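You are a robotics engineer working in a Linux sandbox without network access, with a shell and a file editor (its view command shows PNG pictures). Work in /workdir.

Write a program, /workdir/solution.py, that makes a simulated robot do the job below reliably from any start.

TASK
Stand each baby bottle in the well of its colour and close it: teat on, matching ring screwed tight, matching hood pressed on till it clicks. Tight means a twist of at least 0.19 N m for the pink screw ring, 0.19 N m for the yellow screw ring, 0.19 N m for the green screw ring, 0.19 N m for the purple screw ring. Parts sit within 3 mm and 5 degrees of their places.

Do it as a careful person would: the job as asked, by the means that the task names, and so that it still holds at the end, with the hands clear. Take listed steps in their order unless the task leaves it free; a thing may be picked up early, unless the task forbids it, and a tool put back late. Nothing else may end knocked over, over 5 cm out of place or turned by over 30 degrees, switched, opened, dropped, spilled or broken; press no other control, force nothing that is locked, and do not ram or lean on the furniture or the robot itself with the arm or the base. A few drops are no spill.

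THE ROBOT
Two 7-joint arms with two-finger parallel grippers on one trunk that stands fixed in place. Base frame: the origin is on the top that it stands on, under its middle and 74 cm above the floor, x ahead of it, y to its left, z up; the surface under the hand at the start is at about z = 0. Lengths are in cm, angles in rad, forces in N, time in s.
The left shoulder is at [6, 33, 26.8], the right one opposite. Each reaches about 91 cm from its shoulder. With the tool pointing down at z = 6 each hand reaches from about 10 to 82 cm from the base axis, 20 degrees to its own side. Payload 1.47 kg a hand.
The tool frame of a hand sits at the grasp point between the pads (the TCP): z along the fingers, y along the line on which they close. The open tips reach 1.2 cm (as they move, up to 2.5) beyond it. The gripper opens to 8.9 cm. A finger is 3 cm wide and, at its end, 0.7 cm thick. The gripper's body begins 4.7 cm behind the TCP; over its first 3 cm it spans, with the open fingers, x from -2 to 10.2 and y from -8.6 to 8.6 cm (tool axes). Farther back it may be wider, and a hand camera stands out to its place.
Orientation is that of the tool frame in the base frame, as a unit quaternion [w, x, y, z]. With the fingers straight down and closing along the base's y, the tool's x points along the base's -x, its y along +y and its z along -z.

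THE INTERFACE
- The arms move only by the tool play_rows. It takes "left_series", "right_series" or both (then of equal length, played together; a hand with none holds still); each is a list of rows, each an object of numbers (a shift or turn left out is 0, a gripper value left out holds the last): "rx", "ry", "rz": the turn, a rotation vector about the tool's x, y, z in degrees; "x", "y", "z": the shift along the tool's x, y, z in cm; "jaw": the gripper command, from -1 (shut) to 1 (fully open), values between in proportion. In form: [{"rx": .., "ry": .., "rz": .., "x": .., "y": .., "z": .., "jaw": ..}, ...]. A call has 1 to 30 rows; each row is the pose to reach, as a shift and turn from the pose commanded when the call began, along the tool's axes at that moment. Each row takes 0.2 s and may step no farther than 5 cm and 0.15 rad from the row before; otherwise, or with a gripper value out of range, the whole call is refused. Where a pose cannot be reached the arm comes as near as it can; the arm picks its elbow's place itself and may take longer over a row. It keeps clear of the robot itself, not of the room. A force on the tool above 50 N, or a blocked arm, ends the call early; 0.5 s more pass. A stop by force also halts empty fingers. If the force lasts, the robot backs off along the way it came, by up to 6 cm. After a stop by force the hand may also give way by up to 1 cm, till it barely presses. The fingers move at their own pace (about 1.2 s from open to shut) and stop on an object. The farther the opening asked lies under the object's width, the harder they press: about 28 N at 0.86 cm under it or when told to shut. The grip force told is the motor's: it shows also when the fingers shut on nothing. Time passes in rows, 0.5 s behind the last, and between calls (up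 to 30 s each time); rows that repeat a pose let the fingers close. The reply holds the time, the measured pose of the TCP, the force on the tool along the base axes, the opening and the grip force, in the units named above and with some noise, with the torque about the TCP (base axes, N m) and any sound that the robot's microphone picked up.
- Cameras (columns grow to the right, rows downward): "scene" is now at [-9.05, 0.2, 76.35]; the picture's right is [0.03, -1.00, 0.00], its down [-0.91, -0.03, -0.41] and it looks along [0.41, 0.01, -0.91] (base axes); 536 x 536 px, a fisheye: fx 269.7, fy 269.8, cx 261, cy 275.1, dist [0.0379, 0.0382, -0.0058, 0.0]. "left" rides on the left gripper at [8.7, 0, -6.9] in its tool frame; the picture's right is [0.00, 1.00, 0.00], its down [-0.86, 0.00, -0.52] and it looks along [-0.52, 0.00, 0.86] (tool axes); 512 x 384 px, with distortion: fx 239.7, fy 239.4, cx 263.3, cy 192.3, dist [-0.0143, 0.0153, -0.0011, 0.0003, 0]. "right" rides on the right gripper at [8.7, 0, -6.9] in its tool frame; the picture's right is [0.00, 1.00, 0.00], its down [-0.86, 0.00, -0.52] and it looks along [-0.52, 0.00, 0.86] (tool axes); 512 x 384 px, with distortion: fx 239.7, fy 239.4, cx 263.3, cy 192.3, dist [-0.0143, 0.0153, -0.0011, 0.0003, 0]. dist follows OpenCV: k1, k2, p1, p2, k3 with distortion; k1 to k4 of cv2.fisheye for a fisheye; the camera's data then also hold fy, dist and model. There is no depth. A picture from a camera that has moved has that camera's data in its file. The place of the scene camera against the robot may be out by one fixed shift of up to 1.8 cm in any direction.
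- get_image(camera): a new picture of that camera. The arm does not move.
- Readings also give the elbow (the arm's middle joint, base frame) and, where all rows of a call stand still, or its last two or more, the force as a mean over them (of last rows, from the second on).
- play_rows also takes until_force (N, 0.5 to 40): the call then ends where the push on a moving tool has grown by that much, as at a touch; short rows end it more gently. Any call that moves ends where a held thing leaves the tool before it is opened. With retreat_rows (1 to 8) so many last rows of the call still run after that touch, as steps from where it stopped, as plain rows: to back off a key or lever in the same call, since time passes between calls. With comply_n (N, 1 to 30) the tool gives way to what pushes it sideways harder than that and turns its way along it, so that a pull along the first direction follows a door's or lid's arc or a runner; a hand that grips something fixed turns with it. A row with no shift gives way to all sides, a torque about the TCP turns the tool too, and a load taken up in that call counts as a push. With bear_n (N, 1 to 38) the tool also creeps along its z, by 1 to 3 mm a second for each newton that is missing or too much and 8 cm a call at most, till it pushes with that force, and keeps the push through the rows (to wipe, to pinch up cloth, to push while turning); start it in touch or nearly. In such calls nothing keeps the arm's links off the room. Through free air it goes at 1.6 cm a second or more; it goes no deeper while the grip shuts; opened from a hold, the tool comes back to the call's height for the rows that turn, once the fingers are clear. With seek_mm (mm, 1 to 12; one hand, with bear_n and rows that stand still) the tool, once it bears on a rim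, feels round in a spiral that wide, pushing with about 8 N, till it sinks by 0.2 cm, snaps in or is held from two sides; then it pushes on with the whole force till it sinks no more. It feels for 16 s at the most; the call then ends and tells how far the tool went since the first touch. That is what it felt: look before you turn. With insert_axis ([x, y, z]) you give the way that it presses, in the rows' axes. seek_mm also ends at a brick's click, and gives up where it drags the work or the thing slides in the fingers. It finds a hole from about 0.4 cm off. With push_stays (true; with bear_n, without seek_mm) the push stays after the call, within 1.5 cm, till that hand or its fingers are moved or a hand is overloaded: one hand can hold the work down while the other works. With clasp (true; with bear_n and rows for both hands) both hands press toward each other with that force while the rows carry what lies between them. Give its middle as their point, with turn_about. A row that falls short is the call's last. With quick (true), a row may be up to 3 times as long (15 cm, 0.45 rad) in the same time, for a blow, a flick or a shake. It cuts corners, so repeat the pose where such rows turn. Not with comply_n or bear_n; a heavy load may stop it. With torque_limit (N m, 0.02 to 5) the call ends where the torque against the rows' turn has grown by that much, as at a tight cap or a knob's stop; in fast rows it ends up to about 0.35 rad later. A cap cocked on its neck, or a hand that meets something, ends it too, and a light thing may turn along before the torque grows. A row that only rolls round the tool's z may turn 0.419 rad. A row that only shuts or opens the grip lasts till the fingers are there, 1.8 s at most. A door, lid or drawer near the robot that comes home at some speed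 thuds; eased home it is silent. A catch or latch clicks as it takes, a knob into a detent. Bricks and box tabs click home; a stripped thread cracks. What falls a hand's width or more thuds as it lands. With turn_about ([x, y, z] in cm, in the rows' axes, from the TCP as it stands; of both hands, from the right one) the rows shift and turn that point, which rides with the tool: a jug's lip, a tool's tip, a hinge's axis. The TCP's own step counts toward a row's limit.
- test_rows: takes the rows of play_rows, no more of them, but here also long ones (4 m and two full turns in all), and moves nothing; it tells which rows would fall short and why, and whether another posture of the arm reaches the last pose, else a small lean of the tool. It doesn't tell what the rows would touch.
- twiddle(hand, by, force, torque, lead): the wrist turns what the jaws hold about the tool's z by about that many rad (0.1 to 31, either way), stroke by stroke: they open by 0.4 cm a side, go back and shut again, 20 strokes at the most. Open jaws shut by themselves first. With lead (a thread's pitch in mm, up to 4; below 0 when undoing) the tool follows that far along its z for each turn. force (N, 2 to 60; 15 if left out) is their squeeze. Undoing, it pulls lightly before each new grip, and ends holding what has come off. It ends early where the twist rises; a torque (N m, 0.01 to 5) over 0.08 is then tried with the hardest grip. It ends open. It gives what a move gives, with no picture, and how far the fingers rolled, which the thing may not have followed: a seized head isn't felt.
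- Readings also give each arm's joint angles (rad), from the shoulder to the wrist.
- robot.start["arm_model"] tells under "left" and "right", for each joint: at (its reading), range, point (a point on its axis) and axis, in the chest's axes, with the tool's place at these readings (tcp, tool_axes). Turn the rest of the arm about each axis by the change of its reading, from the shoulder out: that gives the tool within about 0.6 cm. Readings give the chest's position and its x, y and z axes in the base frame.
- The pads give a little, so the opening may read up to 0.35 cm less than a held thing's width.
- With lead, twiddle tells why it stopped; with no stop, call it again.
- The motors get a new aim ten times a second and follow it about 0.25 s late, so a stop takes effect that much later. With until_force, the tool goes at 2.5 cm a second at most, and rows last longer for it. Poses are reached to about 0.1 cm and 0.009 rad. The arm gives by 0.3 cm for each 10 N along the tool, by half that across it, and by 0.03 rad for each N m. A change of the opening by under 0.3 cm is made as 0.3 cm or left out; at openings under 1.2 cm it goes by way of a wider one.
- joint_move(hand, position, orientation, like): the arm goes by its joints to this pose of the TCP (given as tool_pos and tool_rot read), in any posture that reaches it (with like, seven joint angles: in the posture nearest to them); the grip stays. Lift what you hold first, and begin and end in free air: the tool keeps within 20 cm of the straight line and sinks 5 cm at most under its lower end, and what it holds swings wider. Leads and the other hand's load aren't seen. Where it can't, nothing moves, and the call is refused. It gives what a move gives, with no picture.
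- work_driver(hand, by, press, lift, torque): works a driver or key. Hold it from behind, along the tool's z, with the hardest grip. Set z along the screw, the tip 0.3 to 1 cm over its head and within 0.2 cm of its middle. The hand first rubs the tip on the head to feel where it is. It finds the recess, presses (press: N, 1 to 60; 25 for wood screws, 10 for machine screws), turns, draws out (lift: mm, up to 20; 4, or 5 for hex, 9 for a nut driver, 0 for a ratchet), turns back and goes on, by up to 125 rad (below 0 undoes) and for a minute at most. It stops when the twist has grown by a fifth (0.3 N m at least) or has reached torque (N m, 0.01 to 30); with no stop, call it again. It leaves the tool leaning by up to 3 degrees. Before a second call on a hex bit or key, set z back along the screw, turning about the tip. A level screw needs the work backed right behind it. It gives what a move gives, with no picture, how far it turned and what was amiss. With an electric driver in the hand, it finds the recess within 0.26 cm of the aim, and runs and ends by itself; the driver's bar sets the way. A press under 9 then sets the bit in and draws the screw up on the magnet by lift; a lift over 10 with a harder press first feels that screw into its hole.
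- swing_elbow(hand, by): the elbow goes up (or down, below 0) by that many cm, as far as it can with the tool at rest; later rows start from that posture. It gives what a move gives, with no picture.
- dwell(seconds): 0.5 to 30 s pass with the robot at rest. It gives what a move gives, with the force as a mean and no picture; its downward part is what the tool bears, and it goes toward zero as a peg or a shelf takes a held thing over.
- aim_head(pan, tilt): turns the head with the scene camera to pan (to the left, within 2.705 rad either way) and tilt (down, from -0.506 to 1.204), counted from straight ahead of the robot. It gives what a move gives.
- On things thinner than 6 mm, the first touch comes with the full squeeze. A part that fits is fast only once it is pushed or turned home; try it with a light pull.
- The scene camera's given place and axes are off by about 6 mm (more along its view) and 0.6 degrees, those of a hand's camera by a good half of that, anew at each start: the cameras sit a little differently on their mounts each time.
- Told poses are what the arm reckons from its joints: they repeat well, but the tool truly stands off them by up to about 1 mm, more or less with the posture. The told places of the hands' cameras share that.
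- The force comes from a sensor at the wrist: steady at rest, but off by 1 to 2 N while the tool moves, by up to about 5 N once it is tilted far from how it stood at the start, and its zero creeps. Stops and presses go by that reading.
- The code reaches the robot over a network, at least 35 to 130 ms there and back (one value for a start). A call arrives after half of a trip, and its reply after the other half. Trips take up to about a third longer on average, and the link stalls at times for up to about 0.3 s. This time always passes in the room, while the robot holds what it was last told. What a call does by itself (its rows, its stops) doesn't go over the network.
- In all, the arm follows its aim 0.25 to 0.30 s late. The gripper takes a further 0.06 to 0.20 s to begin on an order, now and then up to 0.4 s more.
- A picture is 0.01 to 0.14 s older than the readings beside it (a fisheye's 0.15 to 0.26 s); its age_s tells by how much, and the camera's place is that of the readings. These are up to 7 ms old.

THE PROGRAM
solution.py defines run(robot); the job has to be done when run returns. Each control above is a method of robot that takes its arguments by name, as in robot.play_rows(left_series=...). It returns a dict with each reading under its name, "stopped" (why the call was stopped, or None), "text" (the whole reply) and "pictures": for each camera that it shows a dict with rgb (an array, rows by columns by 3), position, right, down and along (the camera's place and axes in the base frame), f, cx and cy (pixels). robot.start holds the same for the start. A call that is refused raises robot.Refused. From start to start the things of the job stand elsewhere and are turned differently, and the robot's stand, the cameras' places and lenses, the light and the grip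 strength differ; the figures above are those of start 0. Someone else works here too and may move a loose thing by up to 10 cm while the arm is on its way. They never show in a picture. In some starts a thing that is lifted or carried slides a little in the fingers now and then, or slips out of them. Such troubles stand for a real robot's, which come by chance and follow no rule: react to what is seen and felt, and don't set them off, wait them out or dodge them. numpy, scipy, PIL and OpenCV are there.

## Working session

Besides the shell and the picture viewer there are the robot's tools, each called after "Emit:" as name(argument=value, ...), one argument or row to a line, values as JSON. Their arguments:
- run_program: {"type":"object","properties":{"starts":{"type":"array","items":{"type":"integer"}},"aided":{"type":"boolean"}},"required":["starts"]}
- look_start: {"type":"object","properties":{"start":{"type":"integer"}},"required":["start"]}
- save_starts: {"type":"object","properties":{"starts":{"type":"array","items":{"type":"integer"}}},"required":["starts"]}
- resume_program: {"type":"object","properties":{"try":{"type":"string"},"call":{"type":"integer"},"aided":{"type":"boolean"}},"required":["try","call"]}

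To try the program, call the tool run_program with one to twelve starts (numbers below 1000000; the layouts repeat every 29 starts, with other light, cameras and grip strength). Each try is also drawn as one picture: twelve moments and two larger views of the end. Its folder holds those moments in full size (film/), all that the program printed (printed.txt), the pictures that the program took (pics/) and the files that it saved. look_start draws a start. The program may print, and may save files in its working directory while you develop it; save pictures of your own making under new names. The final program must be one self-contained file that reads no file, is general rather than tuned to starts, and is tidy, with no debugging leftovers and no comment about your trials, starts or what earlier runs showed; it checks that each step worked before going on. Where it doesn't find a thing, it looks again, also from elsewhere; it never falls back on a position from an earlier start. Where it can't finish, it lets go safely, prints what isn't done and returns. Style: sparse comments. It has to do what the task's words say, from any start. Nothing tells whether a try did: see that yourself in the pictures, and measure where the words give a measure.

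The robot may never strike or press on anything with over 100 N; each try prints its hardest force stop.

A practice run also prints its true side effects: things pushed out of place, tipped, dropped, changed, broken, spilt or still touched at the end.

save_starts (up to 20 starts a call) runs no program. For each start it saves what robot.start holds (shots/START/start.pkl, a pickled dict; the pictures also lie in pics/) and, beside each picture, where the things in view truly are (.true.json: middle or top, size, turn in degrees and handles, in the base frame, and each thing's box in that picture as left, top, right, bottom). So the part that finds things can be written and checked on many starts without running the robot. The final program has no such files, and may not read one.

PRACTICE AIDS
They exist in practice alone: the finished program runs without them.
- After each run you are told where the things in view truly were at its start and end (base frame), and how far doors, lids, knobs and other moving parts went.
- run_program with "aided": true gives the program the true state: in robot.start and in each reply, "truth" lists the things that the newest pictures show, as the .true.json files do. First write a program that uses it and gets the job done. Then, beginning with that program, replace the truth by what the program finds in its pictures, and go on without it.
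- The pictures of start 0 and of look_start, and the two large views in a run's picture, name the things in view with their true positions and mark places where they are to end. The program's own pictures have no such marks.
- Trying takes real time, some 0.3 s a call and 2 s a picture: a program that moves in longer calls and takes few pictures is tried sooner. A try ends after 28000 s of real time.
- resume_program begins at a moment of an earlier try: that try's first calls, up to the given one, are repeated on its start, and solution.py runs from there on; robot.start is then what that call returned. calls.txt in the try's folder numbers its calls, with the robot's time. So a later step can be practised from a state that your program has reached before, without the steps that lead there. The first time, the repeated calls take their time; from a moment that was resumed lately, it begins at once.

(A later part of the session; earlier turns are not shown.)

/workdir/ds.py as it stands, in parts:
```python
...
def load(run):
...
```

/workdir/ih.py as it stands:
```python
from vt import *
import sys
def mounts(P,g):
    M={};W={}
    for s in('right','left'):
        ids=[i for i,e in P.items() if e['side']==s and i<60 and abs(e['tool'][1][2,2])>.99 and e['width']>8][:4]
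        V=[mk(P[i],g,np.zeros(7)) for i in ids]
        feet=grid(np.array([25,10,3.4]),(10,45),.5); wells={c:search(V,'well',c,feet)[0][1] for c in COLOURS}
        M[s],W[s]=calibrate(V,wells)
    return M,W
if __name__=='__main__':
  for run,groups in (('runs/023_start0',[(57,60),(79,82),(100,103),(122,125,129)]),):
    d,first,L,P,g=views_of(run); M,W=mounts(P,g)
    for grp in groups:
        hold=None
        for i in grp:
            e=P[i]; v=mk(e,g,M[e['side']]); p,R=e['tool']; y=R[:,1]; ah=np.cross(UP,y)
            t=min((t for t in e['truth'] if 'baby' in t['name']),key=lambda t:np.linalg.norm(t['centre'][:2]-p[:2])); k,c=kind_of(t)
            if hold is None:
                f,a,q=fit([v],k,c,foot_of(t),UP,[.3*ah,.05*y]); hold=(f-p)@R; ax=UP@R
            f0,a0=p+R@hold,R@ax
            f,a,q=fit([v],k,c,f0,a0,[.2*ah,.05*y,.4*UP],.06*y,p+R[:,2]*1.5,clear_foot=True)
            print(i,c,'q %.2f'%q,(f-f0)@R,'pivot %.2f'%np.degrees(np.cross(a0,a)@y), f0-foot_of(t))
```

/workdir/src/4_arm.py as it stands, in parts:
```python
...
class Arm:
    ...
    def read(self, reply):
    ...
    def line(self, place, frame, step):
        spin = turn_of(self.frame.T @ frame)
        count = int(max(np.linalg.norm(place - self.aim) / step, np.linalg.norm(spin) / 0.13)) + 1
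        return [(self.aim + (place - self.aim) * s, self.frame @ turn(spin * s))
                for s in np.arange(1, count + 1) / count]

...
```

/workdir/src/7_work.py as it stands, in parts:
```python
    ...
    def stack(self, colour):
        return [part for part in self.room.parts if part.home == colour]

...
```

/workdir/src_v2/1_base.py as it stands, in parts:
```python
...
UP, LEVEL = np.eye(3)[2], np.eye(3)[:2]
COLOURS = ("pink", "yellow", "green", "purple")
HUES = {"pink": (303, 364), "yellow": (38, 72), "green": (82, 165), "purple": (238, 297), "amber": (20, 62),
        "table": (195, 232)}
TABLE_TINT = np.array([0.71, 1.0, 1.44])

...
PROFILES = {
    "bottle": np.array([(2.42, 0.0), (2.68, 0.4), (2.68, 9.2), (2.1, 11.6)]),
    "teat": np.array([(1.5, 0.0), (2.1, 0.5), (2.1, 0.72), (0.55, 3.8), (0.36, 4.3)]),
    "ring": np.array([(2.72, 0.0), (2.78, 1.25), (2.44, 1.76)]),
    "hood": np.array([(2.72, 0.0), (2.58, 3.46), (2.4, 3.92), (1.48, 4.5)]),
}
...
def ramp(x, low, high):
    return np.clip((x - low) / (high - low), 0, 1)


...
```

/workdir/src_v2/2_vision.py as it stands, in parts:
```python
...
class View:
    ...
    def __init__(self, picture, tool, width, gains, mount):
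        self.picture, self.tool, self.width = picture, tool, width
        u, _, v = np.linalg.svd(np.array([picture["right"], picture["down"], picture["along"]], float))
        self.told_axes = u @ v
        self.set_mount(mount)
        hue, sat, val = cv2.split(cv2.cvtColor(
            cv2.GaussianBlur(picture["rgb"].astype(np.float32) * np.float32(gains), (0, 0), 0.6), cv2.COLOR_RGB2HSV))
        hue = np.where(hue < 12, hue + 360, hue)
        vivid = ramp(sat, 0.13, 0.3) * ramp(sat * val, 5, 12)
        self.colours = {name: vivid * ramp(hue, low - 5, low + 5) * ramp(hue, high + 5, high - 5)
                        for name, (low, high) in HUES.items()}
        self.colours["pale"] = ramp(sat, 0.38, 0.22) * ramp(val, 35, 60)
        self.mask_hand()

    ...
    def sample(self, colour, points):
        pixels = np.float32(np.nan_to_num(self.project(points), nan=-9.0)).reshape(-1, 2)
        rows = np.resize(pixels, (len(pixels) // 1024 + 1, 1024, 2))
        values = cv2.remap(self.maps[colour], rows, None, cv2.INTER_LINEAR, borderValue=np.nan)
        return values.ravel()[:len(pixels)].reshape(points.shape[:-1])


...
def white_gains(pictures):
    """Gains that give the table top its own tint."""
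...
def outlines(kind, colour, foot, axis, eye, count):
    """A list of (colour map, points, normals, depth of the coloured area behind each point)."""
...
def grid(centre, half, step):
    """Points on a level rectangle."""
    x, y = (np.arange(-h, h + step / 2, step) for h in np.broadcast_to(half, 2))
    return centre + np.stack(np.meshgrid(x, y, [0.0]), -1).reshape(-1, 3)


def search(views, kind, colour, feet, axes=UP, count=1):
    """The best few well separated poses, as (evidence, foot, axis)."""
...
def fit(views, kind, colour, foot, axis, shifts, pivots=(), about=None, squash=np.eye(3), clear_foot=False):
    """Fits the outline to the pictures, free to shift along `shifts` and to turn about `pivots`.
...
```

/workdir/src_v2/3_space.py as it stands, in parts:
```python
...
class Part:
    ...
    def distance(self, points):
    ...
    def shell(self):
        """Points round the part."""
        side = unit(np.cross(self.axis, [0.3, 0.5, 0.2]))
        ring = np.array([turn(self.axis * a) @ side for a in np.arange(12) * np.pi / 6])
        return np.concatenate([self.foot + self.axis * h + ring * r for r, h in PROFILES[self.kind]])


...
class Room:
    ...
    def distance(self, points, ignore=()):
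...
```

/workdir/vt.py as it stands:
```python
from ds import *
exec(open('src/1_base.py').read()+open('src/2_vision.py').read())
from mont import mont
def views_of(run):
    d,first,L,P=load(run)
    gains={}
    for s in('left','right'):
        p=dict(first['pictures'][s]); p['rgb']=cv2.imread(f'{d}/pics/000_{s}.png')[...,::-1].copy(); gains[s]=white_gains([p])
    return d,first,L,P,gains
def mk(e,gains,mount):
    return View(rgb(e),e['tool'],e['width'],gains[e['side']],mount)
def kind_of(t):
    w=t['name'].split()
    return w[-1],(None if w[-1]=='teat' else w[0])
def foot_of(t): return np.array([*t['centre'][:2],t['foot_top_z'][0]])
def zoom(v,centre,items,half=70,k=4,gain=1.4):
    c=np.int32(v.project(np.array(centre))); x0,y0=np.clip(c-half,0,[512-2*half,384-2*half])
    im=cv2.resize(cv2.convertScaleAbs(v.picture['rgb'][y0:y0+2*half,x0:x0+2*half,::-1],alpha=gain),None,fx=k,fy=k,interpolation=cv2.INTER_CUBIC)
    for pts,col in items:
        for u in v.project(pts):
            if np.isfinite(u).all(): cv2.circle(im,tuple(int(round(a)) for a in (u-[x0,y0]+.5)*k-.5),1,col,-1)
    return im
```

```bash
cd /workdir; cat > data.py <<'EOF'
from vt import *
import ih,os
exec(open('src/3_space.py').read())
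def get(run):
    d,first,L,P,g=views_of('runs/'+run)
    f=d+'/mounts.pkl'
    if not os.path.exists(f): pickle.dump(ih.mounts(P,g),open(f,'wb'))
    M,W=pickle.load(open(f,'rb'))
    return P,g,M,W,L
def parts_of(e):
    out=[]
    for t in e['truth']:
        k,c=kind_of(t)
        if k in PROFILES:
            p=Part(k,c,foot_of(t)); p.tilt=t['tilt']; out.append(p)
    return out
def unhidden(v,p,parts,pts):
    ok=np.ones(len(pts),bool)
    s=np.linspace(.05,.97,30)[:,None,None]; rays=v.eye+(pts-v.eye)*s
    for q in parts:
        if q is not p: ok&=q.distance(rays).min(0)>0.3
    return ok
EOF
cat > q2.py <<'EOF'
from data import *
import collections
S=collections.defaultdict(list)
for run in ('028_start0','028_start1','028_start4','017_start11','017_start15','017_start26'):
    try: P,g,M,W,L=get(run)
    except Exception as ex: print(run,'fail',repr(ex)[:80]); continue
    for i,e in list(P.items())[::2 if len(P)>100 else 1]:
        if e['side']=='scene': continue
        v=mk(e,g,M[e['side']]); parts=parts_of(e)
        im=cv2.GaussianBlur(v.picture['rgb'].astype(np.float32)*np.float32(g[e['side']]),(0,0),0.6)
        for k in range(3): v.maps[k]=np.where(np.isnan(v.maps['pale']),np.nan,im[...,k]).astype(np.float32)
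        for p in parts:
            if p.tilt>2 or p.foot[2]>0.2 or np.linalg.norm(p.foot-v.eye)>45: continue
            name,pts,nrm,dep=outlines(p.kind,p.colour,p.foot[None],UP,v.eye,32)[0]
            for side,off in (('in',-np.minimum(.45,dep[0]/2)),('out',.55)):
                q=pts[0]+nrm[0]*off; ok=unhidden(v,p,parts,q)&np.isfinite(q).all(1)
                c=np.stack([v.sample(k,q) for k in range(3)],1)[ok]; c=c[np.isfinite(c).all(1)]
                S[(side,p.kind,p.colour)].append(c)
        e['pic'].pop('rgb')
pickle.dump(dict(S),open('pix.pkl','wb'))
EOF
time python3 q2.py; cat > q3.py <<'EOF'
import pickle,numpy as np,cv2
S=pickle.load(open('pix.pkl','rb'))
def panel(c,title):
    c=np.float32(c); h,s,v=cv2.cvtColor(c[None],cv2.COLOR_RGB2HSV)[0].T
    im=np.full((240,240,3),255,np.uint8)
    for a in range(0,360,30): cv2.line(im,(120,120),(int(120+115*np.cos(np.radians(a))),int(120-115*np.sin(np.radians(a)))),(215,215,215),1)
    for r in (.25,.5,.75): cv2.circle(im,(120,120),int(115*r),(215,215,215),1)
    for x,y,col in zip(120+115*s*np.cos(np.radians(h)),120-115*s*np.sin(np.radians(h)),c): im[int(y),int(x)]=np.clip(col[::-1]*1.3,0,230)
    cv2.putText(im,title,(2,12),0,.45,(0,0,0),1); return im
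rows=[]
for k in('bottle','ring','hood'):
    rows.append(np.hstack([panel(np.concatenate(S[('in',k,c)]),k+' '+c) for c in('pink','yellow','green','purple')]+[panel(np.concatenate(sum((S[q] for q in S if q[0]=='out' and q[1]==k),[])),'out')]+[panel(np.concatenate(S[('in' if k=='bottle' else 'out','teat',None)]),'teat')]))
cv2.imwrite('v/q.png',np.vstack(rows))
EOF
python3 q3.py
```

```text
017_start11 fail ValueError('zero-size array to reduction operation maximum which has no identity
017_start15 fail ValueError('zero-size array to reduction operation maximum which has no identity
017_start26 fail ValueError('zero-size array to reduction operation maximum which has no identity
real	0m26.597s
user	0m16.432s
sys	0m0.430s
```

View /workdir/v/q.png

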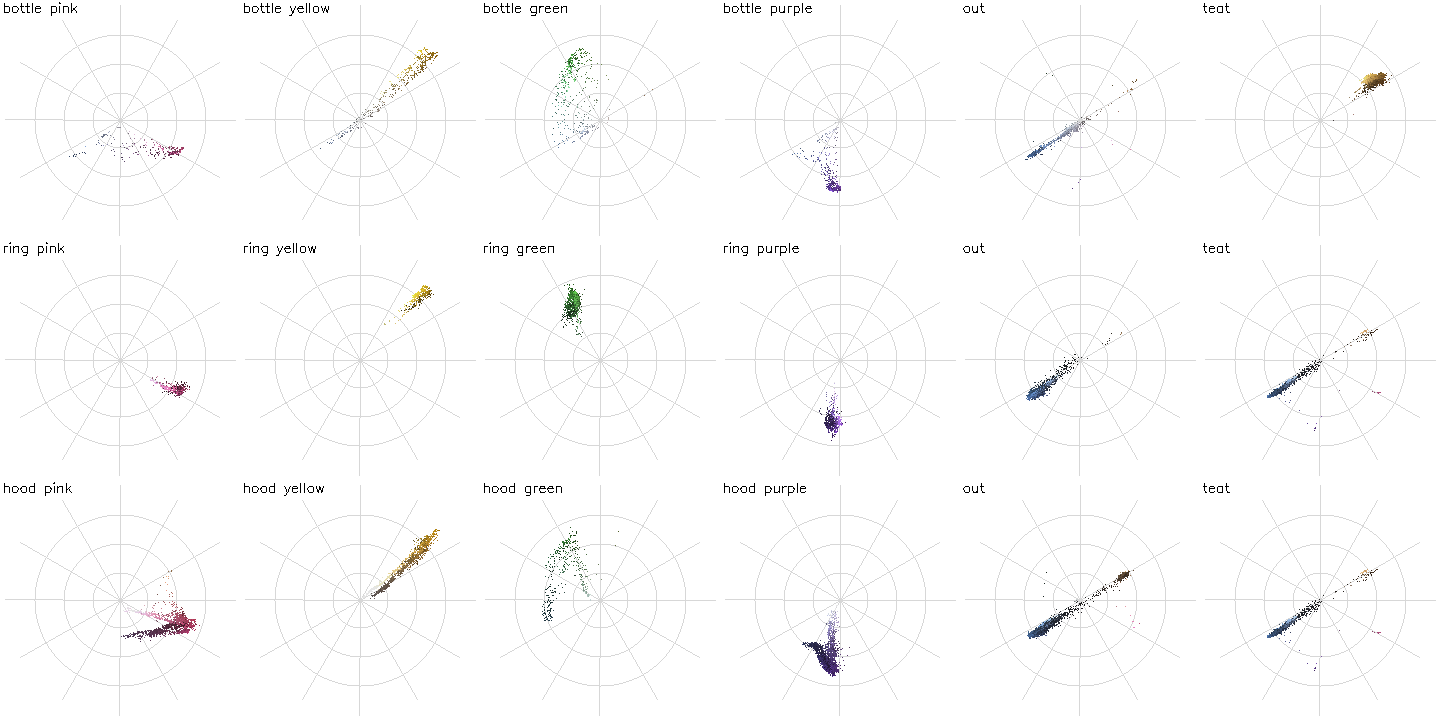

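```bash
cd /workdir; cat > ev.py <<'EOF'
from data import *
import collections,sys
def pairs(runs,every=2):
    for run in runs:
        P,g,M,W,L=get(run); seen=set()
        for i,e in P.items():
            key=(e['side'],*np.round(e['tool'][0]/1.5),*np.round(e['tool'][1][:,0]*4))
            if key in seen or e['side']=='scene': continue
            seen.add(key); yield run,i,e,g,M[e['side']]
def shots(ns):
    for n in ns:
        st=pickle.load(open(f'shots/{n}/start.pkl','rb'))
        for s in('left','right'):
            p=st['pictures'][s]; f=glob.glob(f'shots/{n}/pics/*{s}*.true.json')[0]; T=json.load(open(f))
            T=T if isinstance(T,list) else T['things']
            yield f's{n}',0,dict(side=s,pic=p,truth=T,tool=(np.array(st[s+'_tool_pos']),lg.Rq(st[s+'_tool_rot'])),width=8.9),{s:white_gains([p])},np.zeros(7)
R=collections.defaultdict(list); bad=[]
rng=np.random.default_rng(0)
src=shots(range(29)) if sys.argv[1]=='shots' else pairs(sys.argv[1:])
for run,i,e,g,m in src:
    v=mk(e,g,m); parts=parts_of(e)
    for p in parts:
        dist=np.linalg.norm(p.foot-v.eye)
        if p.tilt>2 or abs(p.foot[2])>0.15 or dist>48: continue
        sh=p.shell()
        if not np.isfinite(v.sample('pale',sh)).mean()>.85 or not unhidden(v,p,parts,sh).all(): continue
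        hits=search([v],p.kind,p.colour,grid(p.foot+rng.normal(0,.3,3)*[1,1,0],1.5,.25))
        sc,q,err=0,0,9
        if hits:
            sc=hits[0][0]; f,_,q=fit([v],p.kind,p.colour,hits[0][1],UP,LEVEL); err=np.linalg.norm(f-p.foot)
        near=np.linalg.norm((e['tool'][0]-p.foot)[:2])<4 and e['tool'][0][2]<24
        R[(p.kind,p.colour,near)].append((sc,q,err))
        if near and (sc<.15 or q<.55 or err>.35): bad.append((run,i,str(p),round(float(sc),2),round(float(q),2),round(float(err),2)))
    if 'file' in e['pic']: e['pic'].pop('rgb')
for k in sorted(R,key=str):
    a=np.array(R[k]); print(k,len(a),'ok %.2f'%np.mean((a[:,0]>.08)&(a[:,1]>.5)),'score',np.percentile(a[:,0],[10,50]),'q',np.percentile(a[:,1],[10,50]),'err',np.percentile(a[:,2],[50,90]))
print(bad[:20])
EOF
python3 ev.py 028_start0 028_start1 028_start4 > old1.txt & python3 ev.py shots > old2.txt; wait; cat old1.txt old2.txt | cut -c1-900
```

```text
('bottle', 'green', np.False_) 10 ok 0.80 score [0.11 0.26] q [0.3  0.75] err [0.11 0.16]
('bottle', 'green', np.True_) 4 ok 0.75 score [0.06 0.22] q [0.22 0.74] err [0.08 6.34]
('bottle', 'pink', np.True_) 6 ok 1.00 score [0.17 0.28] q [0.63 0.74] err [0.14 0.17]
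('bottle', 'purple', np.False_) 5 ok 1.00 score [0.48 0.51] q [0.86 0.89] err [0.13 0.15]
('bottle', 'purple', np.True_) 4 ok 1.00 score [0.35 0.39] q [0.78 0.79] err [0.12 0.16]
('bottle', 'yellow', np.False_) 9 ok 0.78 score [0.15 0.32] q [0.   0.76] err [0.18 0.34]
('bottle', 'yellow', np.True_) 4 ok 1.00 score [0.23 0.3 ] q [0.7  0.74] err [0.14 0.18]
('hood', 'green', np.False_) 4 ok 1.00 score [0.26 0.55] q [0.7  0.93] err [0.35 0.48]
('hood', 'green', np.True_) 4 ok 0.75 score [0.06 0.17] q [0.4  0.61] err [0.15 0.73]
('hood', 'pink', np.False_) 51 ok 1.00 score [0.49 0.55] q [0.76 0.91] err [0.18 0.36]
('hood', 'pink', np.True_) 4 ok 1.00 score [0.5  0.52] q [0.79 0.8 ] err [0.19 0.33]
('hood', 'purple', np.False_) 62 ok 1.00 score [0.52 0.55] q [0.83 0.92] err [0.19 0.3 ]
('hood', 'purple', np.True_) 5 ok 1.00 score [0.43 0.5 ] q [0.8  0.88] err [0.11 0.36]
('hood', 'yellow', np.False_) 28 ok 1.00 score [0.43 0.55] q [0.86 1.  ] err [0.23 0.33]
('hood', 'yellow', np.True_) 8 ok 1.00 score [0.46 0.48] q [0.76 0.84] err [0.17 0.23]
('ring', 'green', np.False_) 45 ok 1.00 score [0.55 0.55] q [0.91 1.  ] err [0.17 0.31]
('ring', 'green', np.True_) 6 ok 1.00 score [0.47 0.55] q [1. 1.] err [0.11 0.16]
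('ring', 'pink', np.False_) 22 ok 1.00 score [0.55 0.55] q [1. 1.] err [0.19 0.27]
('ring', 'pink', np.True_) 4 ok 1.00 score [0.55 0.55] q [1. 1.] err [0.17 0.21]
('ring', 'purple', np.False_) 30 ok 1.00 score [0.54 0.55] q [1. 1.] err [0.21 0.31]
('ring', 'purple', np.True_) 6 ok 1.00 score [0.41 0.54] q [1. 1.] err [0.13 0.18]
('ring', 'yellow', np.False_) 13 ok 1.00 score [0.55 0.55] q [1. 1.] err [0.2  0.23]
('ring', 'yellow', np.True_) 5 ok 1.00 score [0.51 0.55] q [1. 1.] err [0.12 0.24]
('teat', None, np.False_) 107 ok 1.00 score [0.49 0.55] q [0.92 1.  ] err [0.13 0.27]
('teat', None, np.True_) 16 ok 1.00 score [0.4  0.55] q [0.85 1.  ] err [0.12 0.2 ]
[('028_start0', 54, 'pink bottle', 0.1, 0.56, 0.17), ('028_start0', 1121, 'green hood', 0.03, 0.34, 0.18), ('028_start1', 101, 'green bottle', 0.0, 0.0, 9.0), ('028_start1', 738, 'pink hood', 0.53, 0.8, 0.37), ('028_start1', 982, 'green hood', 0.13, 0.53, 0.97), ('028_start1', 1025, 'purple hood', 0.5, 0.91, 0.5)]
('bottle', 'green', np.False_) 14 ok 0.79 score [0.23 0.33] q [0.47 0.71] err [0.29 0.49]
('bottle', 'pink', np.False_) 22 ok 1.00 score [0.29 0.37] q [0.7  0.76] err [0.37 0.62]
('bottle', 'purple', np.False_) 26 ok 0.81 score [0.14 0.4 ] q [0.23 0.76] err [0.43 0.71]
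('bottle', 'yellow', np.False_) 11 ok 0.64 score [0.   0.33] q [0.   0.71] err [0.46 9.  ]
('hood', 'green', np.False_) 12 ok 1.00 score [0.46 0.53] q [0.8  0.87] err [0.59 0.92]
('hood', 'pink', np.False_) 22 ok 1.00 score [0.52 0.55] q [0.83 0.92] err [0.43 0.66]
('hood', 'purple', np.False_) 26 ok 1.00 score [0.52 0.55] q [0.81 0.91] err [0.37 0.59]
('hood', 'yellow', np.False_) 17 ok 1.00 score [0.52 0.55] q [0.86 0.89] err [0.5  0.76]
('ring', 'green', np.False_) 24 ok 1.00 score [0.55 0.55] q [1. 1.] err [0.44 0.6 ]
('ring', 'pink', np.False_) 18 ok 1.00 score [0.55 0.55] q [1. 1.] err [0.39 0.78]
('ring', 'purple', np.False_) 4 ok 1.00 score [0.55 0.55] q [1. 1.] err [0.37 0.44]
('ring', 'yellow', np.False_) 8 ok 1.00 score [0.53 0.55] q [0.99 1.  ] err [0.48 0.77]
('teat', None, np.False_) 75 ok 1.00 score [0.55 0.55] q [1. 1.] err [0.35 0.61]
[]
```

```bash
cd /workdir; python3 - <<'EOF'
p='src/2_vision.py'; s=open(p).read()
old=s[s.index("        vivid = ramp(sat, 0.13, 0.3)"):s.index('        self.colours["pale"]')]
new='''        # Table, greys and amber lie on one line of tints; the other colours are told by their distance from it.
        aside = np.abs(sat * np.sin(np.radians(hue - TABLE_HUE)))
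        vivid, distinct = ramp(sat, 0.13, 0.3) * ramp(sat * val, 5, 12), ramp(aside, 0.06, 0.2) * ramp(aside * val, 2, 6)
        self.colours = {name: (vivid if name in ("amber", "yellow", "table") else distinct)
                        * ramp(hue, low - 5, low + 5) * ramp(hue, high + 5, high - 5) for name, (low, high) in HUES.items()}
'''
s=s.replace(old,new); open(p,'w').write(s)
p='src/1_base.py'; s=open(p).read()
s=s.replace('"pink": (303, 364), "yellow": (38, 72), "green": (82, 165), "purple": (238, 297)','"pink": (296, 364), "yellow": (38, 72), "green": (82, 205), "purple": (226, 292)')
s=s.replace("TABLE_TINT = np.array([0.71, 1.0, 1.44])","TABLE_TINT, TABLE_HUE = np.array([0.71, 1.0, 1.44]), 216")
open(p,'w').write(s)
EOF
python3 ev.py 028_start0 028_start1 028_start4 > new1.txt & python3 ev.py shots > new2.txt; wait; cat new1.txt new2.txt | grep -v "yellow\|teat" | cut -c1-900; tail -1 new1.txt
```

```text
('bottle', 'green', np.False_) 10 ok 0.90 score [0.21 0.34] q [0.54 0.79] err [0.11 0.16]
('bottle', 'green', np.True_) 4 ok 1.00 score [0.28 0.35] q [0.77 0.78] err [0.05 0.11]
('bottle', 'pink', np.True_) 6 ok 1.00 score [0.23 0.33] q [0.66 0.75] err [0.13 0.17]
('bottle', 'purple', np.False_) 5 ok 1.00 score [0.48 0.5 ] q [0.85 0.86] err [0.14 0.16]
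('bottle', 'purple', np.True_) 4 ok 1.00 score [0.36 0.4 ] q [0.77 0.79] err [0.12 0.16]
('hood', 'green', np.False_) 4 ok 1.00 score [0.5  0.55] q [0.82 0.96] err [0.25 0.39]
('hood', 'green', np.True_) 4 ok 1.00 score [0.45 0.48] q [0.76 0.87] err [0.1  0.15]
('hood', 'pink', np.False_) 51 ok 1.00 score [0.49 0.55] q [0.77 0.92] err [0.19 0.33]
('hood', 'pink', np.True_) 4 ok 1.00 score [0.54 0.54] q [0.81 0.84] err [0.19 0.29]
('hood', 'purple', np.False_) 62 ok 1.00 score [0.51 0.55] q [0.89 0.95] err [0.2  0.32]
('hood', 'purple', np.True_) 5 ok 1.00 score [0.43 0.51] q [0.79 0.89] err [0.12 0.25]
('ring', 'green', np.False_) 45 ok 1.00 score [0.51 0.55] q [1. 1.] err [0.16 0.3 ]
('ring', 'green', np.True_) 6 ok 1.00 score [0.47 0.54] q [1. 1.] err [0.11 0.18]
('ring', 'pink', np.False_) 22 ok 1.00 score [0.55 0.55] q [1. 1.] err [0.19 0.27]
('ring', 'pink', np.True_) 4 ok 1.00 score [0.55 0.55] q [1. 1.] err [0.17 0.21]
('ring', 'purple', np.False_) 30 ok 1.00 score [0.49 0.55] q [1. 1.] err [0.22 0.31]
('ring', 'purple', np.True_) 6 ok 1.00 score [0.41 0.53] q [1. 1.] err [0.14 0.18]
[]
('bottle', 'green', np.False_) 14 ok 0.93 score [0.34 0.42] q [0.62 0.75] err [0.27 0.5 ]
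('bottle', 'pink', np.False_) 22 ok 1.00 score [0.32 0.41] q [0.68 0.79] err [0.38 0.62]
('bottle', 'purple', np.False_) 26 ok 0.73 score [0.13 0.38] q [0.08 0.74] err [0.43 0.71]
('hood', 'green', np.False_) 12 ok 1.00 score [0.53 0.55] q [0.89 0.98] err [0.58 0.89]
('hood', 'pink', np.False_) 22 ok 1.00 score [0.54 0.55] q [0.86 0.93] err [0.42 0.66]
('hood', 'purple', np.False_) 26 ok 1.00 score [0.51 0.55] q [0.86 0.99] err [0.34 0.61]
('ring', 'green', np.False_) 24 ok 1.00 score [0.53 0.55] q [1. 1.] err [0.45 0.58]
('ring', 'pink', np.False_) 18 ok 1.00 score [0.55 0.55] q [1. 1.] err [0.39 0.77]
('ring', 'purple', np.False_) 4 ok 1.00 score [0.53 0.54] q [0.97 0.99] err [0.39 0.43]
[]
[]
```

```bash
cd /workdir; for s in 0 1; do grep "screw \|turned\|WIDTH\|put .* ring\|put teat\|check" runs/028_start$s/notes.txt | awk '/screw/{printf "\n%s | ",$0} /turned/{printf "%s%s/%s ",$3,substr($4,1,1),$6} /put/{printf "\n%s",substr($0,1,70)} /WIDTH/{print}' ; done | cut -c1-220; echo; grep "test .*short" runs/028_start1/notes.txt | cut -c1-170 | head -20
```

```text
[172] put teat True high 0.02 off [0.04 0.02 0.02] [ 0.8 -0.1  0. ]
[196] put teat True high 0.05 off [-0.01  0.09  0.05] [ 0.3 -0.7  0. ]
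[217] put teat True high 0.06 off [0.01 0.02 0.06] [ 0.1  0.1 -0.3]
[241] put teat True high -0.03 off [ 0.08 -0.13 -0.03] [ 0.6 -0.2  1.1
[265] put pink ring True high 0.76 off [0.   0.02 0.76] [ 0.   0.  -0.
[269] put pink ring True high -0.03 off [ 0.04  0.11 -0.03] [-0.3  0.3
[300] screw left fold 0 span 2.79 cost 0.09 | 2.79F/0.20 2.79F/0.20 2.79F/0.23 2.79F/0.08 2.79F/-0.02 0.38T/0.07 0.12T/-0.03 
[376] put yellow ring True high 0.01 off [0.03 0.   0.01] [ 0.2  0.  -
[404] screw right fold 0 span 2.79 cost 0.02 | 2.79F/0.24 2.79F/0.27 2.79F/0.21 2.79F/0.14 2.78F/0.09 2.79F/0.01 0.48T/0.03 0.04T/-0.03 
[489] put green ring True high 0.64 off [0.03 0.01 0.64] [0.9 0.  1.5]
[493] put green ring True high 0.22 off [ 0.02 -0.    0.22] [0.4 0.1 0
[524] screw right fold 0 span 2.79 cost 0.01 | 2.79F/0.25 2.79F/0.23 2.79F/0.21 2.79F/0.17 2.79F/0.07 2.79F/0.05 0.63T/0.08 0.03T/-0.04 
[608] put purple ring True high -0.06 off [ 0.08  0.03 -0.06] [-0.6 -0
[637] screw right fold 0 span 2.79 cost 0.10 | 2.79F/0.20 2.79F/0.23 2.79F/0.20 2.79F/0.09 2.79F/0.25 2.79F/0.15 2.79F/0.05 0.43T/0.01 0.02T/-0.02 
[199] put teat True high -0.05 off [ 0.    0.07 -0.05] [-0.2 -0.6  0.7
[223] put teat True high 0.11 off [ 0.03 -0.03  0.11] [-0.1 -0.3  0.1]
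[246] put teat True high -0.03 off [ 0.04  0.03 -0.03] [ 0.1 -0.9 -0.2
[267] put teat True high -0.06 off [ 0.01  0.01 -0.06] [0.4 0.  1.2]
[292] put pink ring True high -0.04 off [ 0.13 -0.08 -0.04] [-0.2 -0.6
[317] screw right fold 0 span 2.79 cost 0.71 | 2.79F/0.34 2.80F/0.26 2.79F/0.24 2.79F/0.09 2.79F/0.02 0.62T/0.05 0.20T/0.00 
[392] put yellow ring True high 0.36 off [-0.02  0.03  0.36] [ 0.  -0.
[396] put yellow ring True high -0.11 off [-0.02  0.03 -0.11] [ 0.  -0
[427] screw left fold 0 span 2.79 cost 0.11 | 2.79F/0.20 2.79F/0.24 2.79F/0.26 2.80F/0.10 2.79F/0.31 2.79F/0.13 2.79F/0.04 0.55T/0.08 0.11T/-0.02 
[526] put green ring True high -0.08 off [ 0.05 -0.02 -0.08] [-0.2 -0.
[557] screw right fold 0 span 2.79 cost 0.03 | 2.79F/0.22 2.79F/0.21 2.79F/0.24 2.78F/0.15 2.79F/0.05 0.77T/0.11 0.33T/0.05 
[634] put purple ring True high 0.00 off [-0.05  0.02  0.  ] [ 0.4 -0.
[665] screw right fold 0 span 2.79 cost 0.00 | 2.79F/0.28 2.79F/0.24 2.79F/0.26 2.79F/0.23 2.79F/0.13 2.79F/0.01 0.57T/0.02 0.10T/-0.07 

[299] test left hand would fall short: row 12, 13, 14 (row 12: the arm would meet the robot's body; short by 0.0 cm and 1.85 rad; another posture of the arm reaches the l
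[304] test right hand would fall short: row 12, 13, 14 (row 12: joint 7 at its end (1 is at the shoulder); short by 0.0 cm and 2.182 rad; another posture of the arm reach
[306] test right hand would fall short: row 13, 14 (row 13: joint 7 at its end (1 is at the shoulder); short by 0.0 cm and 0.576 rad; another posture of the arm reaches t
[311] test left hand would fall short: row 13, 14 (row 13: the arm would meet the robot's body; short by 0.0 cm and 0.244 rad; another posture of the arm reaches the last
[406] test left hand would fall short: row 12, 13, 14 (row 12: the arm would meet the robot's body; short by 0.0 cm and 1.99 rad; another posture of the arm reaches the l
[411] test right hand would fall short: row 11, 12, 13 (row 11: joint 7 at its end (1 is at the shoulder); short by 0.0 cm and 2.077 rad; another posture of the arm reach
[416] test left hand would fall short: row 12, 13 (row 12: the arm would meet the robot's body; short by 0.0 cm and 0.384 rad; another posture of the arm reaches the last
[421] test right hand would fall short: row 13, 14 (row 13: joint 7 at its end (1 is at the shoulder); short by 0.0 cm and 0.489 rad; another posture of the arm reaches t
[536] test right hand would fall short: row 13, 14 (row 13: joint 7 at its end (1 is at the shoulder); short by 0.0 cm and 0.838 rad; another posture of the arm reaches t
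[541] test left hand would fall short: row 12, 13 (row 12: the arm would meet the robot's body; short by 0.0 cm and 0.855 rad; another posture of the arm reaches the last
[546] test right hand would fall short: row 12, 13 (row 12: joint 1, 7 at its end (1 is at the shoulder); short by 0.0 cm and 0.262 rad; another posture of the arm reache
[551] test left hand would fall short: row 12, 13 (row 12: the arm would meet the robot's body; short by 0.0 cm and 0.436 rad; another posture of the arm reaches the last
[644] test right hand would fall short: row 13, 14 (row 13: joint 2, 7 at its end (1 is at the shoulder); short by 0.1 cm and 0.82 rad; another posture of the arm reaches
[649] test left hand would fall short: row 12, 13 (row 12: the arm would meet the robot's body; short by 0.0 cm and 1.1 rad; another posture of the arm reaches the last p
[654] test right hand would fall short: row 12, 13 (row 12: joint 2, 7 at its end (1 is at the shoulder); short by 0.1 cm and 0.244 rad; another posture of the arm reache
[659] test left hand would fall short: row 12, 13 (row 12: the arm would meet the robot's body; short by 0.0 cm and 0.541 rad; another posture of the arm reaches the last
```

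```bash
cd /workdir; python3 lg.py runs/023_start0 265 278 -j | cut -c1-200; python3 lg.py runs/028_start0 275 306 -j | cut -c1-330 | grep -v "\] test"
```

```text
265 join l n0 t427 [24.82 13.26 33.93] yaw110 ln0 F[0.4, 0.0, 0.0] Tz-0.01 w5.8/0.0 J[ 0.7 -0.7  0.   2.3  0.   1.5  2.7]  
266 test every row is in reach
267 play l n3 t428 [24.73 13.27 22.03] yaw110 ln0 F[0.7, -0.1, 0.3] Tz-0.01 w6.99/0.2 J[ 0.7 -0.7  0.1  2.7  0.   1.2  2.7]  
268 img left
      [268] seat bottle pink quality 0.71 shift [0.06 0.   0.  ] [24.85 13.29  0.8 ]
269 play l n3 t430 [24.82 13.31 14.35] yaw110 ln0 F[0.7, -0.3, 0.3] Tz-0.01 w6.99/0.0 J[ 0.7 -0.6  0.1  2.8  0.1  0.9  2.7]  
270 play l n2 t431 [24.81 13.31 14.35] yaw110 ln0 F[0.5, -0.3, 0.4] Tz-0.01 w5.49/27.9 J[ 0.7 -0.6  0.1  2.8  0.1  0.9  2.7]  
      [270] stroke 0 width 5.49 [24.81 13.31 14.35]
271 play l n20 t436 [24.95 13.2  13.97] yaw172 ln0 F[0.1, 0.7, 10.8] Tz0.0 w5.49/27.9 J[ 1.6 -0.8 -0.8  2.8 -0.6  1.1 -2. ] {'bear_n': 11, 'torque_limit': 0.25} 
      [271]   turned None [ 0.1  -0.09 13.97] [ 0.1  0.7 10.8] [0.18 0.07 0.  ] 5.49
272 play l n1 t437 [24.83 13.35 13.99] yaw172 ln0 F[1.1, -0.1, 0.5] Tz-0.01 w5.49/28.3 J[ 1.6 -0.8 -0.8  2.8 -0.6  1.1 -2. ]  
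273 play l n2 t438 [24.83 13.34 13.99] yaw172 ln0 F[0.7, 0.2, 0.3] Tz-0.01 w6.99/0.1 J[ 1.6 -0.8 -0.8  2.8 -0.6  1.1 -2. ]  
274 play l n2 t439 [24.83 13.27 17.02] yaw172 ln0 F[0.5, 0.4, 0.3] Tz-0.02 w6.99/0.0 J[ 1.6 -0.8 -0.7  2.7 -0.6  1.2 -2. ]  
275 play l n16 t443 [24.87 13.27 16.93] yaw110 ln0 F[0.2, 0.1, 0.3] Tz-0.01 w6.99/0.0 J[ 0.5 -0.7  0.3  2.8  0.2  1.   2.5]  
276 play l n1 t444 [24.86 13.22 14.04] yaw110 ln0 F[1.1, -0.7, 0.6] Tz0.0 w6.99/0.0 J[ 0.5 -0.6  0.3  2.8  0.2  0.9  2.5]  
277 play l n2 t446 [24.83 13.27 13.97] yaw110 ln0 F[0.7, 0.1, 1.0] Tz-0.01 w5.43/28.1 J[ 0.5 -0.6  0.3  2.8  0.2  0.9  2.5]  
      [277] stroke 1 width 5.43 [24.83 13.27 13.97]
278 play l n20 t450 [24.98 13.14 13.6 ] yaw172 ln0 F[-0.4, -0.2, 10.4] Tz0.03 w5.41/27.6 J[ 1.4 -0.7 -0.6  2.8 -0.5  1.  -2.1] {'bear_n': 11, 'torque_limit': 0.25} 
      [278]   turned None [ 0.13 -0.15 13.6 ] [-0.4 -0.2 10.4] [0.09 0.17 0.03] 5.41
275 join r n0 t448 [ 53.36 -40.57  44.01] yaw-9 ln0 F[0.4, -0.2, -0.2] Tz-0.02 w7.05/0.1 J[ 0.   0.1 -0.2  1.3  0.   1.7 -0. ]  
276 join r n0 t451 [  9.46 -80.88  43.99] yaw-86 ln0 F[-0.1, 0.3, -0.6] Tz-0.02 w7.05/0.1 J[-1.4  0.1 -0.1  1.3  0.   1.7 -0. ]  
277 join l n0 t453 [51.31 49.17 44.  ] yaw20 ln0 F[0.5, -0.3, 0.4] Tz-0.01 w5.85/0.1 J[-0.4  0.1  0.1  1.3 -0.   1.7  0. ]  
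278 join l n0 t458 [24.96 13.18 33.99] yaw110 ln0 F[0.5, 0.2, 0.0] Tz-0.01 w5.85/0.0 J[ 0.7 -0.7  0.   2.3  0.   1.5  2.7]  
279 test left hand would fall short: row 12, 13 (row 12: the arm would meet the robot's body; short by 0.0 cm and 0.803 rad; another posture of the arm reaches the last pose)
280 join l n0 t462 [40.66 66.19 44.04] yaw44 ln0 F[0.5, 0.2, -0.1] Tz-0.02 w5.85/0.0 J[-0.6  0.1 -0.2  1.3  0.   1.7 -0. ]  
281 join l n0 t465 [-27.08  67.71  43.97] yaw134 ln0 F[0.8, 0.1, -0.4] Tz-0.01 w5.85/0.1 J[-2.2  0.1 -0.1  1.3  0.   1.7 -0. ]  
282 join r n0 t468 [ 53.38 -40.78  44.03] yaw-9 ln0 F[0.0, -0.1, -0.8] Tz-0.02 w7.05/0.1 J[-0.2  0.1  0.   1.3  0.   1.7  0. ]  
283 join r n0 t472 [25.14 12.87 34.  ] yaw230 ln0 F[0.0, -0.2, -0.8] Tz-0.01 w7.05/0.1 J[ 1.1  0.1  0.1  1.6 -0.   1.4 -2.8]  
284 test right hand would fall short: row 13, 14 (row 13: joint 7 at its end (1 is at the shoulder); short by 0.0 cm and 1.03 rad; another posture of the arm reaches the last pose)
285 join r n0 t477 [ 53.4  -40.73  44.02] yaw-9 ln0 F[-0.1, -0.1, -0.4] Tz-0.01 w7.05/0.1 J[-0.   0.1 -0.1  1.3  0.   1.7 -0. ]  
286 join r n0 t480 [  9.36 -80.89  43.93] yaw-86 ln0 F[0.3, 0.2, -0.9] Tz-0.01 w7.05/0.1 J[-1.5  0.1 -0.   1.3  0.   1.7 -0. ]  
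287 join l n0 t483 [40.66 66.22 43.98] yaw44 ln0 F[0.3, -0.3, 0.2] Tz-0.02 w5.85/0.1 J[-0.8  0.1  0.   1.3 -0.   1.7  0. ]  
288 join l n0 t486 [24.99 13.19 33.96] yaw30 ln0 F[0.7, 0.1, 0.5] Tz-0.01 w5.85/0.0 J[ 0.8 -0.7  0.   2.3  0.   1.5  1.3]  
289 test left hand would fall short: row 12, 13 (row 12: the arm would meet the robot's body; short by 0.0 cm and 0.244 rad; another posture of the arm reaches the last pose)
290 join l n0 t489 [40.67 66.22 44.01] yaw44 ln0 F[0.9, -0.2, 0.2] Tz-0.01 w5.85/0.1 J[-0.6  0.1 -0.2  1.3  0.   1.7 -0. ]  
291 join l n0 t492 [-27.11  67.67  44.03] yaw134 ln0 F[0.7, -0.1, 0.3] Tz-0.01 w5.85/0.0 J[-2.3  0.1 -0.1  1.3  0.   1.7 -0. ]  
292 join r n0 t495 [ 53.44 -40.76  44.03] yaw-9 ln0 F[0.0, -0.5, -0.6] Tz-0.01 w7.05/0.0 J[-0.3  0.1  0.1  1.3 -0.   1.7  0. ]  
293 join r n0 t498 [25.21 12.89 34.  ] yaw150 ln0 F[0.0, -0.1, -0.6] Tz-0.01 w7.05/0.1 J[ 1.   0.1  0.1  1.6 -0.   1.4 -1.4]  
294 test right hand would fall short: row 13, 14 (row 13: joint 7 at its end (1 is at the shoulder); short by 0.0 cm and 0.489 rad; another posture of the arm reaches the last pose)
295 join r n0 t501 [ 53.43 -40.76  44.01] yaw-9 ln0 F[-0.3, 0.0, -0.6] Tz-0.01 w7.05/0.0 J[-0.1  0.1 -0.1  1.3  0.   1.7 -0. ]  
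296 join r n0 t504 [  9.51 -80.85  44.  ] yaw-86 ln0 F[0.6, -0.7, -1.0] Tz-0.01 w7.05/0.1 J[-1.4  0.1 -0.1  1.3  0.   1.7 -0. ]  
297 join l n0 t508 [40.64 66.18 43.97] yaw44 ln0 F[0.7, -0.4, 0.0] Tz-0.02 w5.85/0.1 J[-0.8  0.1  0.   1.3 -0.   1.7  0. ]  
298 join l n0 t511 [25.01 13.2  33.95] yaw-50 ln0 F[0.3, 0.1, 0.5] Tz-0.01 w5.85/0.2 J[ 0.8 -0.7  0.   2.3  0.   1.5 -0.1]  
299 test every row is in reach
300 play l n3 t512 [25.03 13.17 22.05] yaw-50 ln0 F[0.3, 0.1, 0.2] Tz-0.02 w7.05/0.1 J[ 0.8 -0.7  0.   2.7  0.   1.2 -0.1]  
      [300] screw left fold 0 span 2.79 cost 0.09
301 img left
      [301] seat bottle pink quality 0.64 shift [0.1  0.02 0.  ] [25.1  13.22  0.8 ]
302 play l n3 t514 [25.16 13.22 14.29] yaw-50 ln0 F[0.2, 0.6, 0.2] Tz-0.01 w7.05/0.1 J[ 0.8 -0.6  0.   2.8  0.   0.9 -0.1]  
303 play l n2 t516 [25.17 13.15 14.33] yaw-50 ln0 F[0.4, 0.3, 0.9] Tz-0.01 w5.56/28.1 J[ 0.8 -0.6  0.   2.8  0.   0.9 -0.1]  
304 play l n6 t517 [25.27 13.08 14.32] yaw-50 ln0 F[-1.0, 1.1, 10.6] Tz0.0 w5.56/27.9 J[ 0.8 -0.6  0.   2.8  0.   0.9 -0.1] {'bear_n': 11} 
      [304]   pressed 5.56 [ 0.17 -0.14 14.32] [-1.   1.1 10.6] [0.04 0.19 0.  ]
305 play l n12 t520 [25.18 13.08 14.12] yaw150 ln0 F[-1.6, 0.9, 10.6] Tz0.01 w5.56/27.7 J[ 1.3 -0.7 -0.5  2.8 -0.4  0.9 -2.6] {'bear_n': 11, 'torque_limit': 0.3} 
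      [305]   turned 2.79 False sank 0.20 [ 0.08 -0.14 14.12] [-1.6  0.9 10.6] [0.02 0.23 0.01] 5.56
306 play l n6 t522 [25.11 13.2  14.14] yaw150 ln0 F[0.9, -0.4, 0.6] Tz-0.02 w5.56/28.0 J[ 1.3 -0.7 -0.5  2.8 -0.4  0.9 -2.6] {'bear_n': 1.0} 
```

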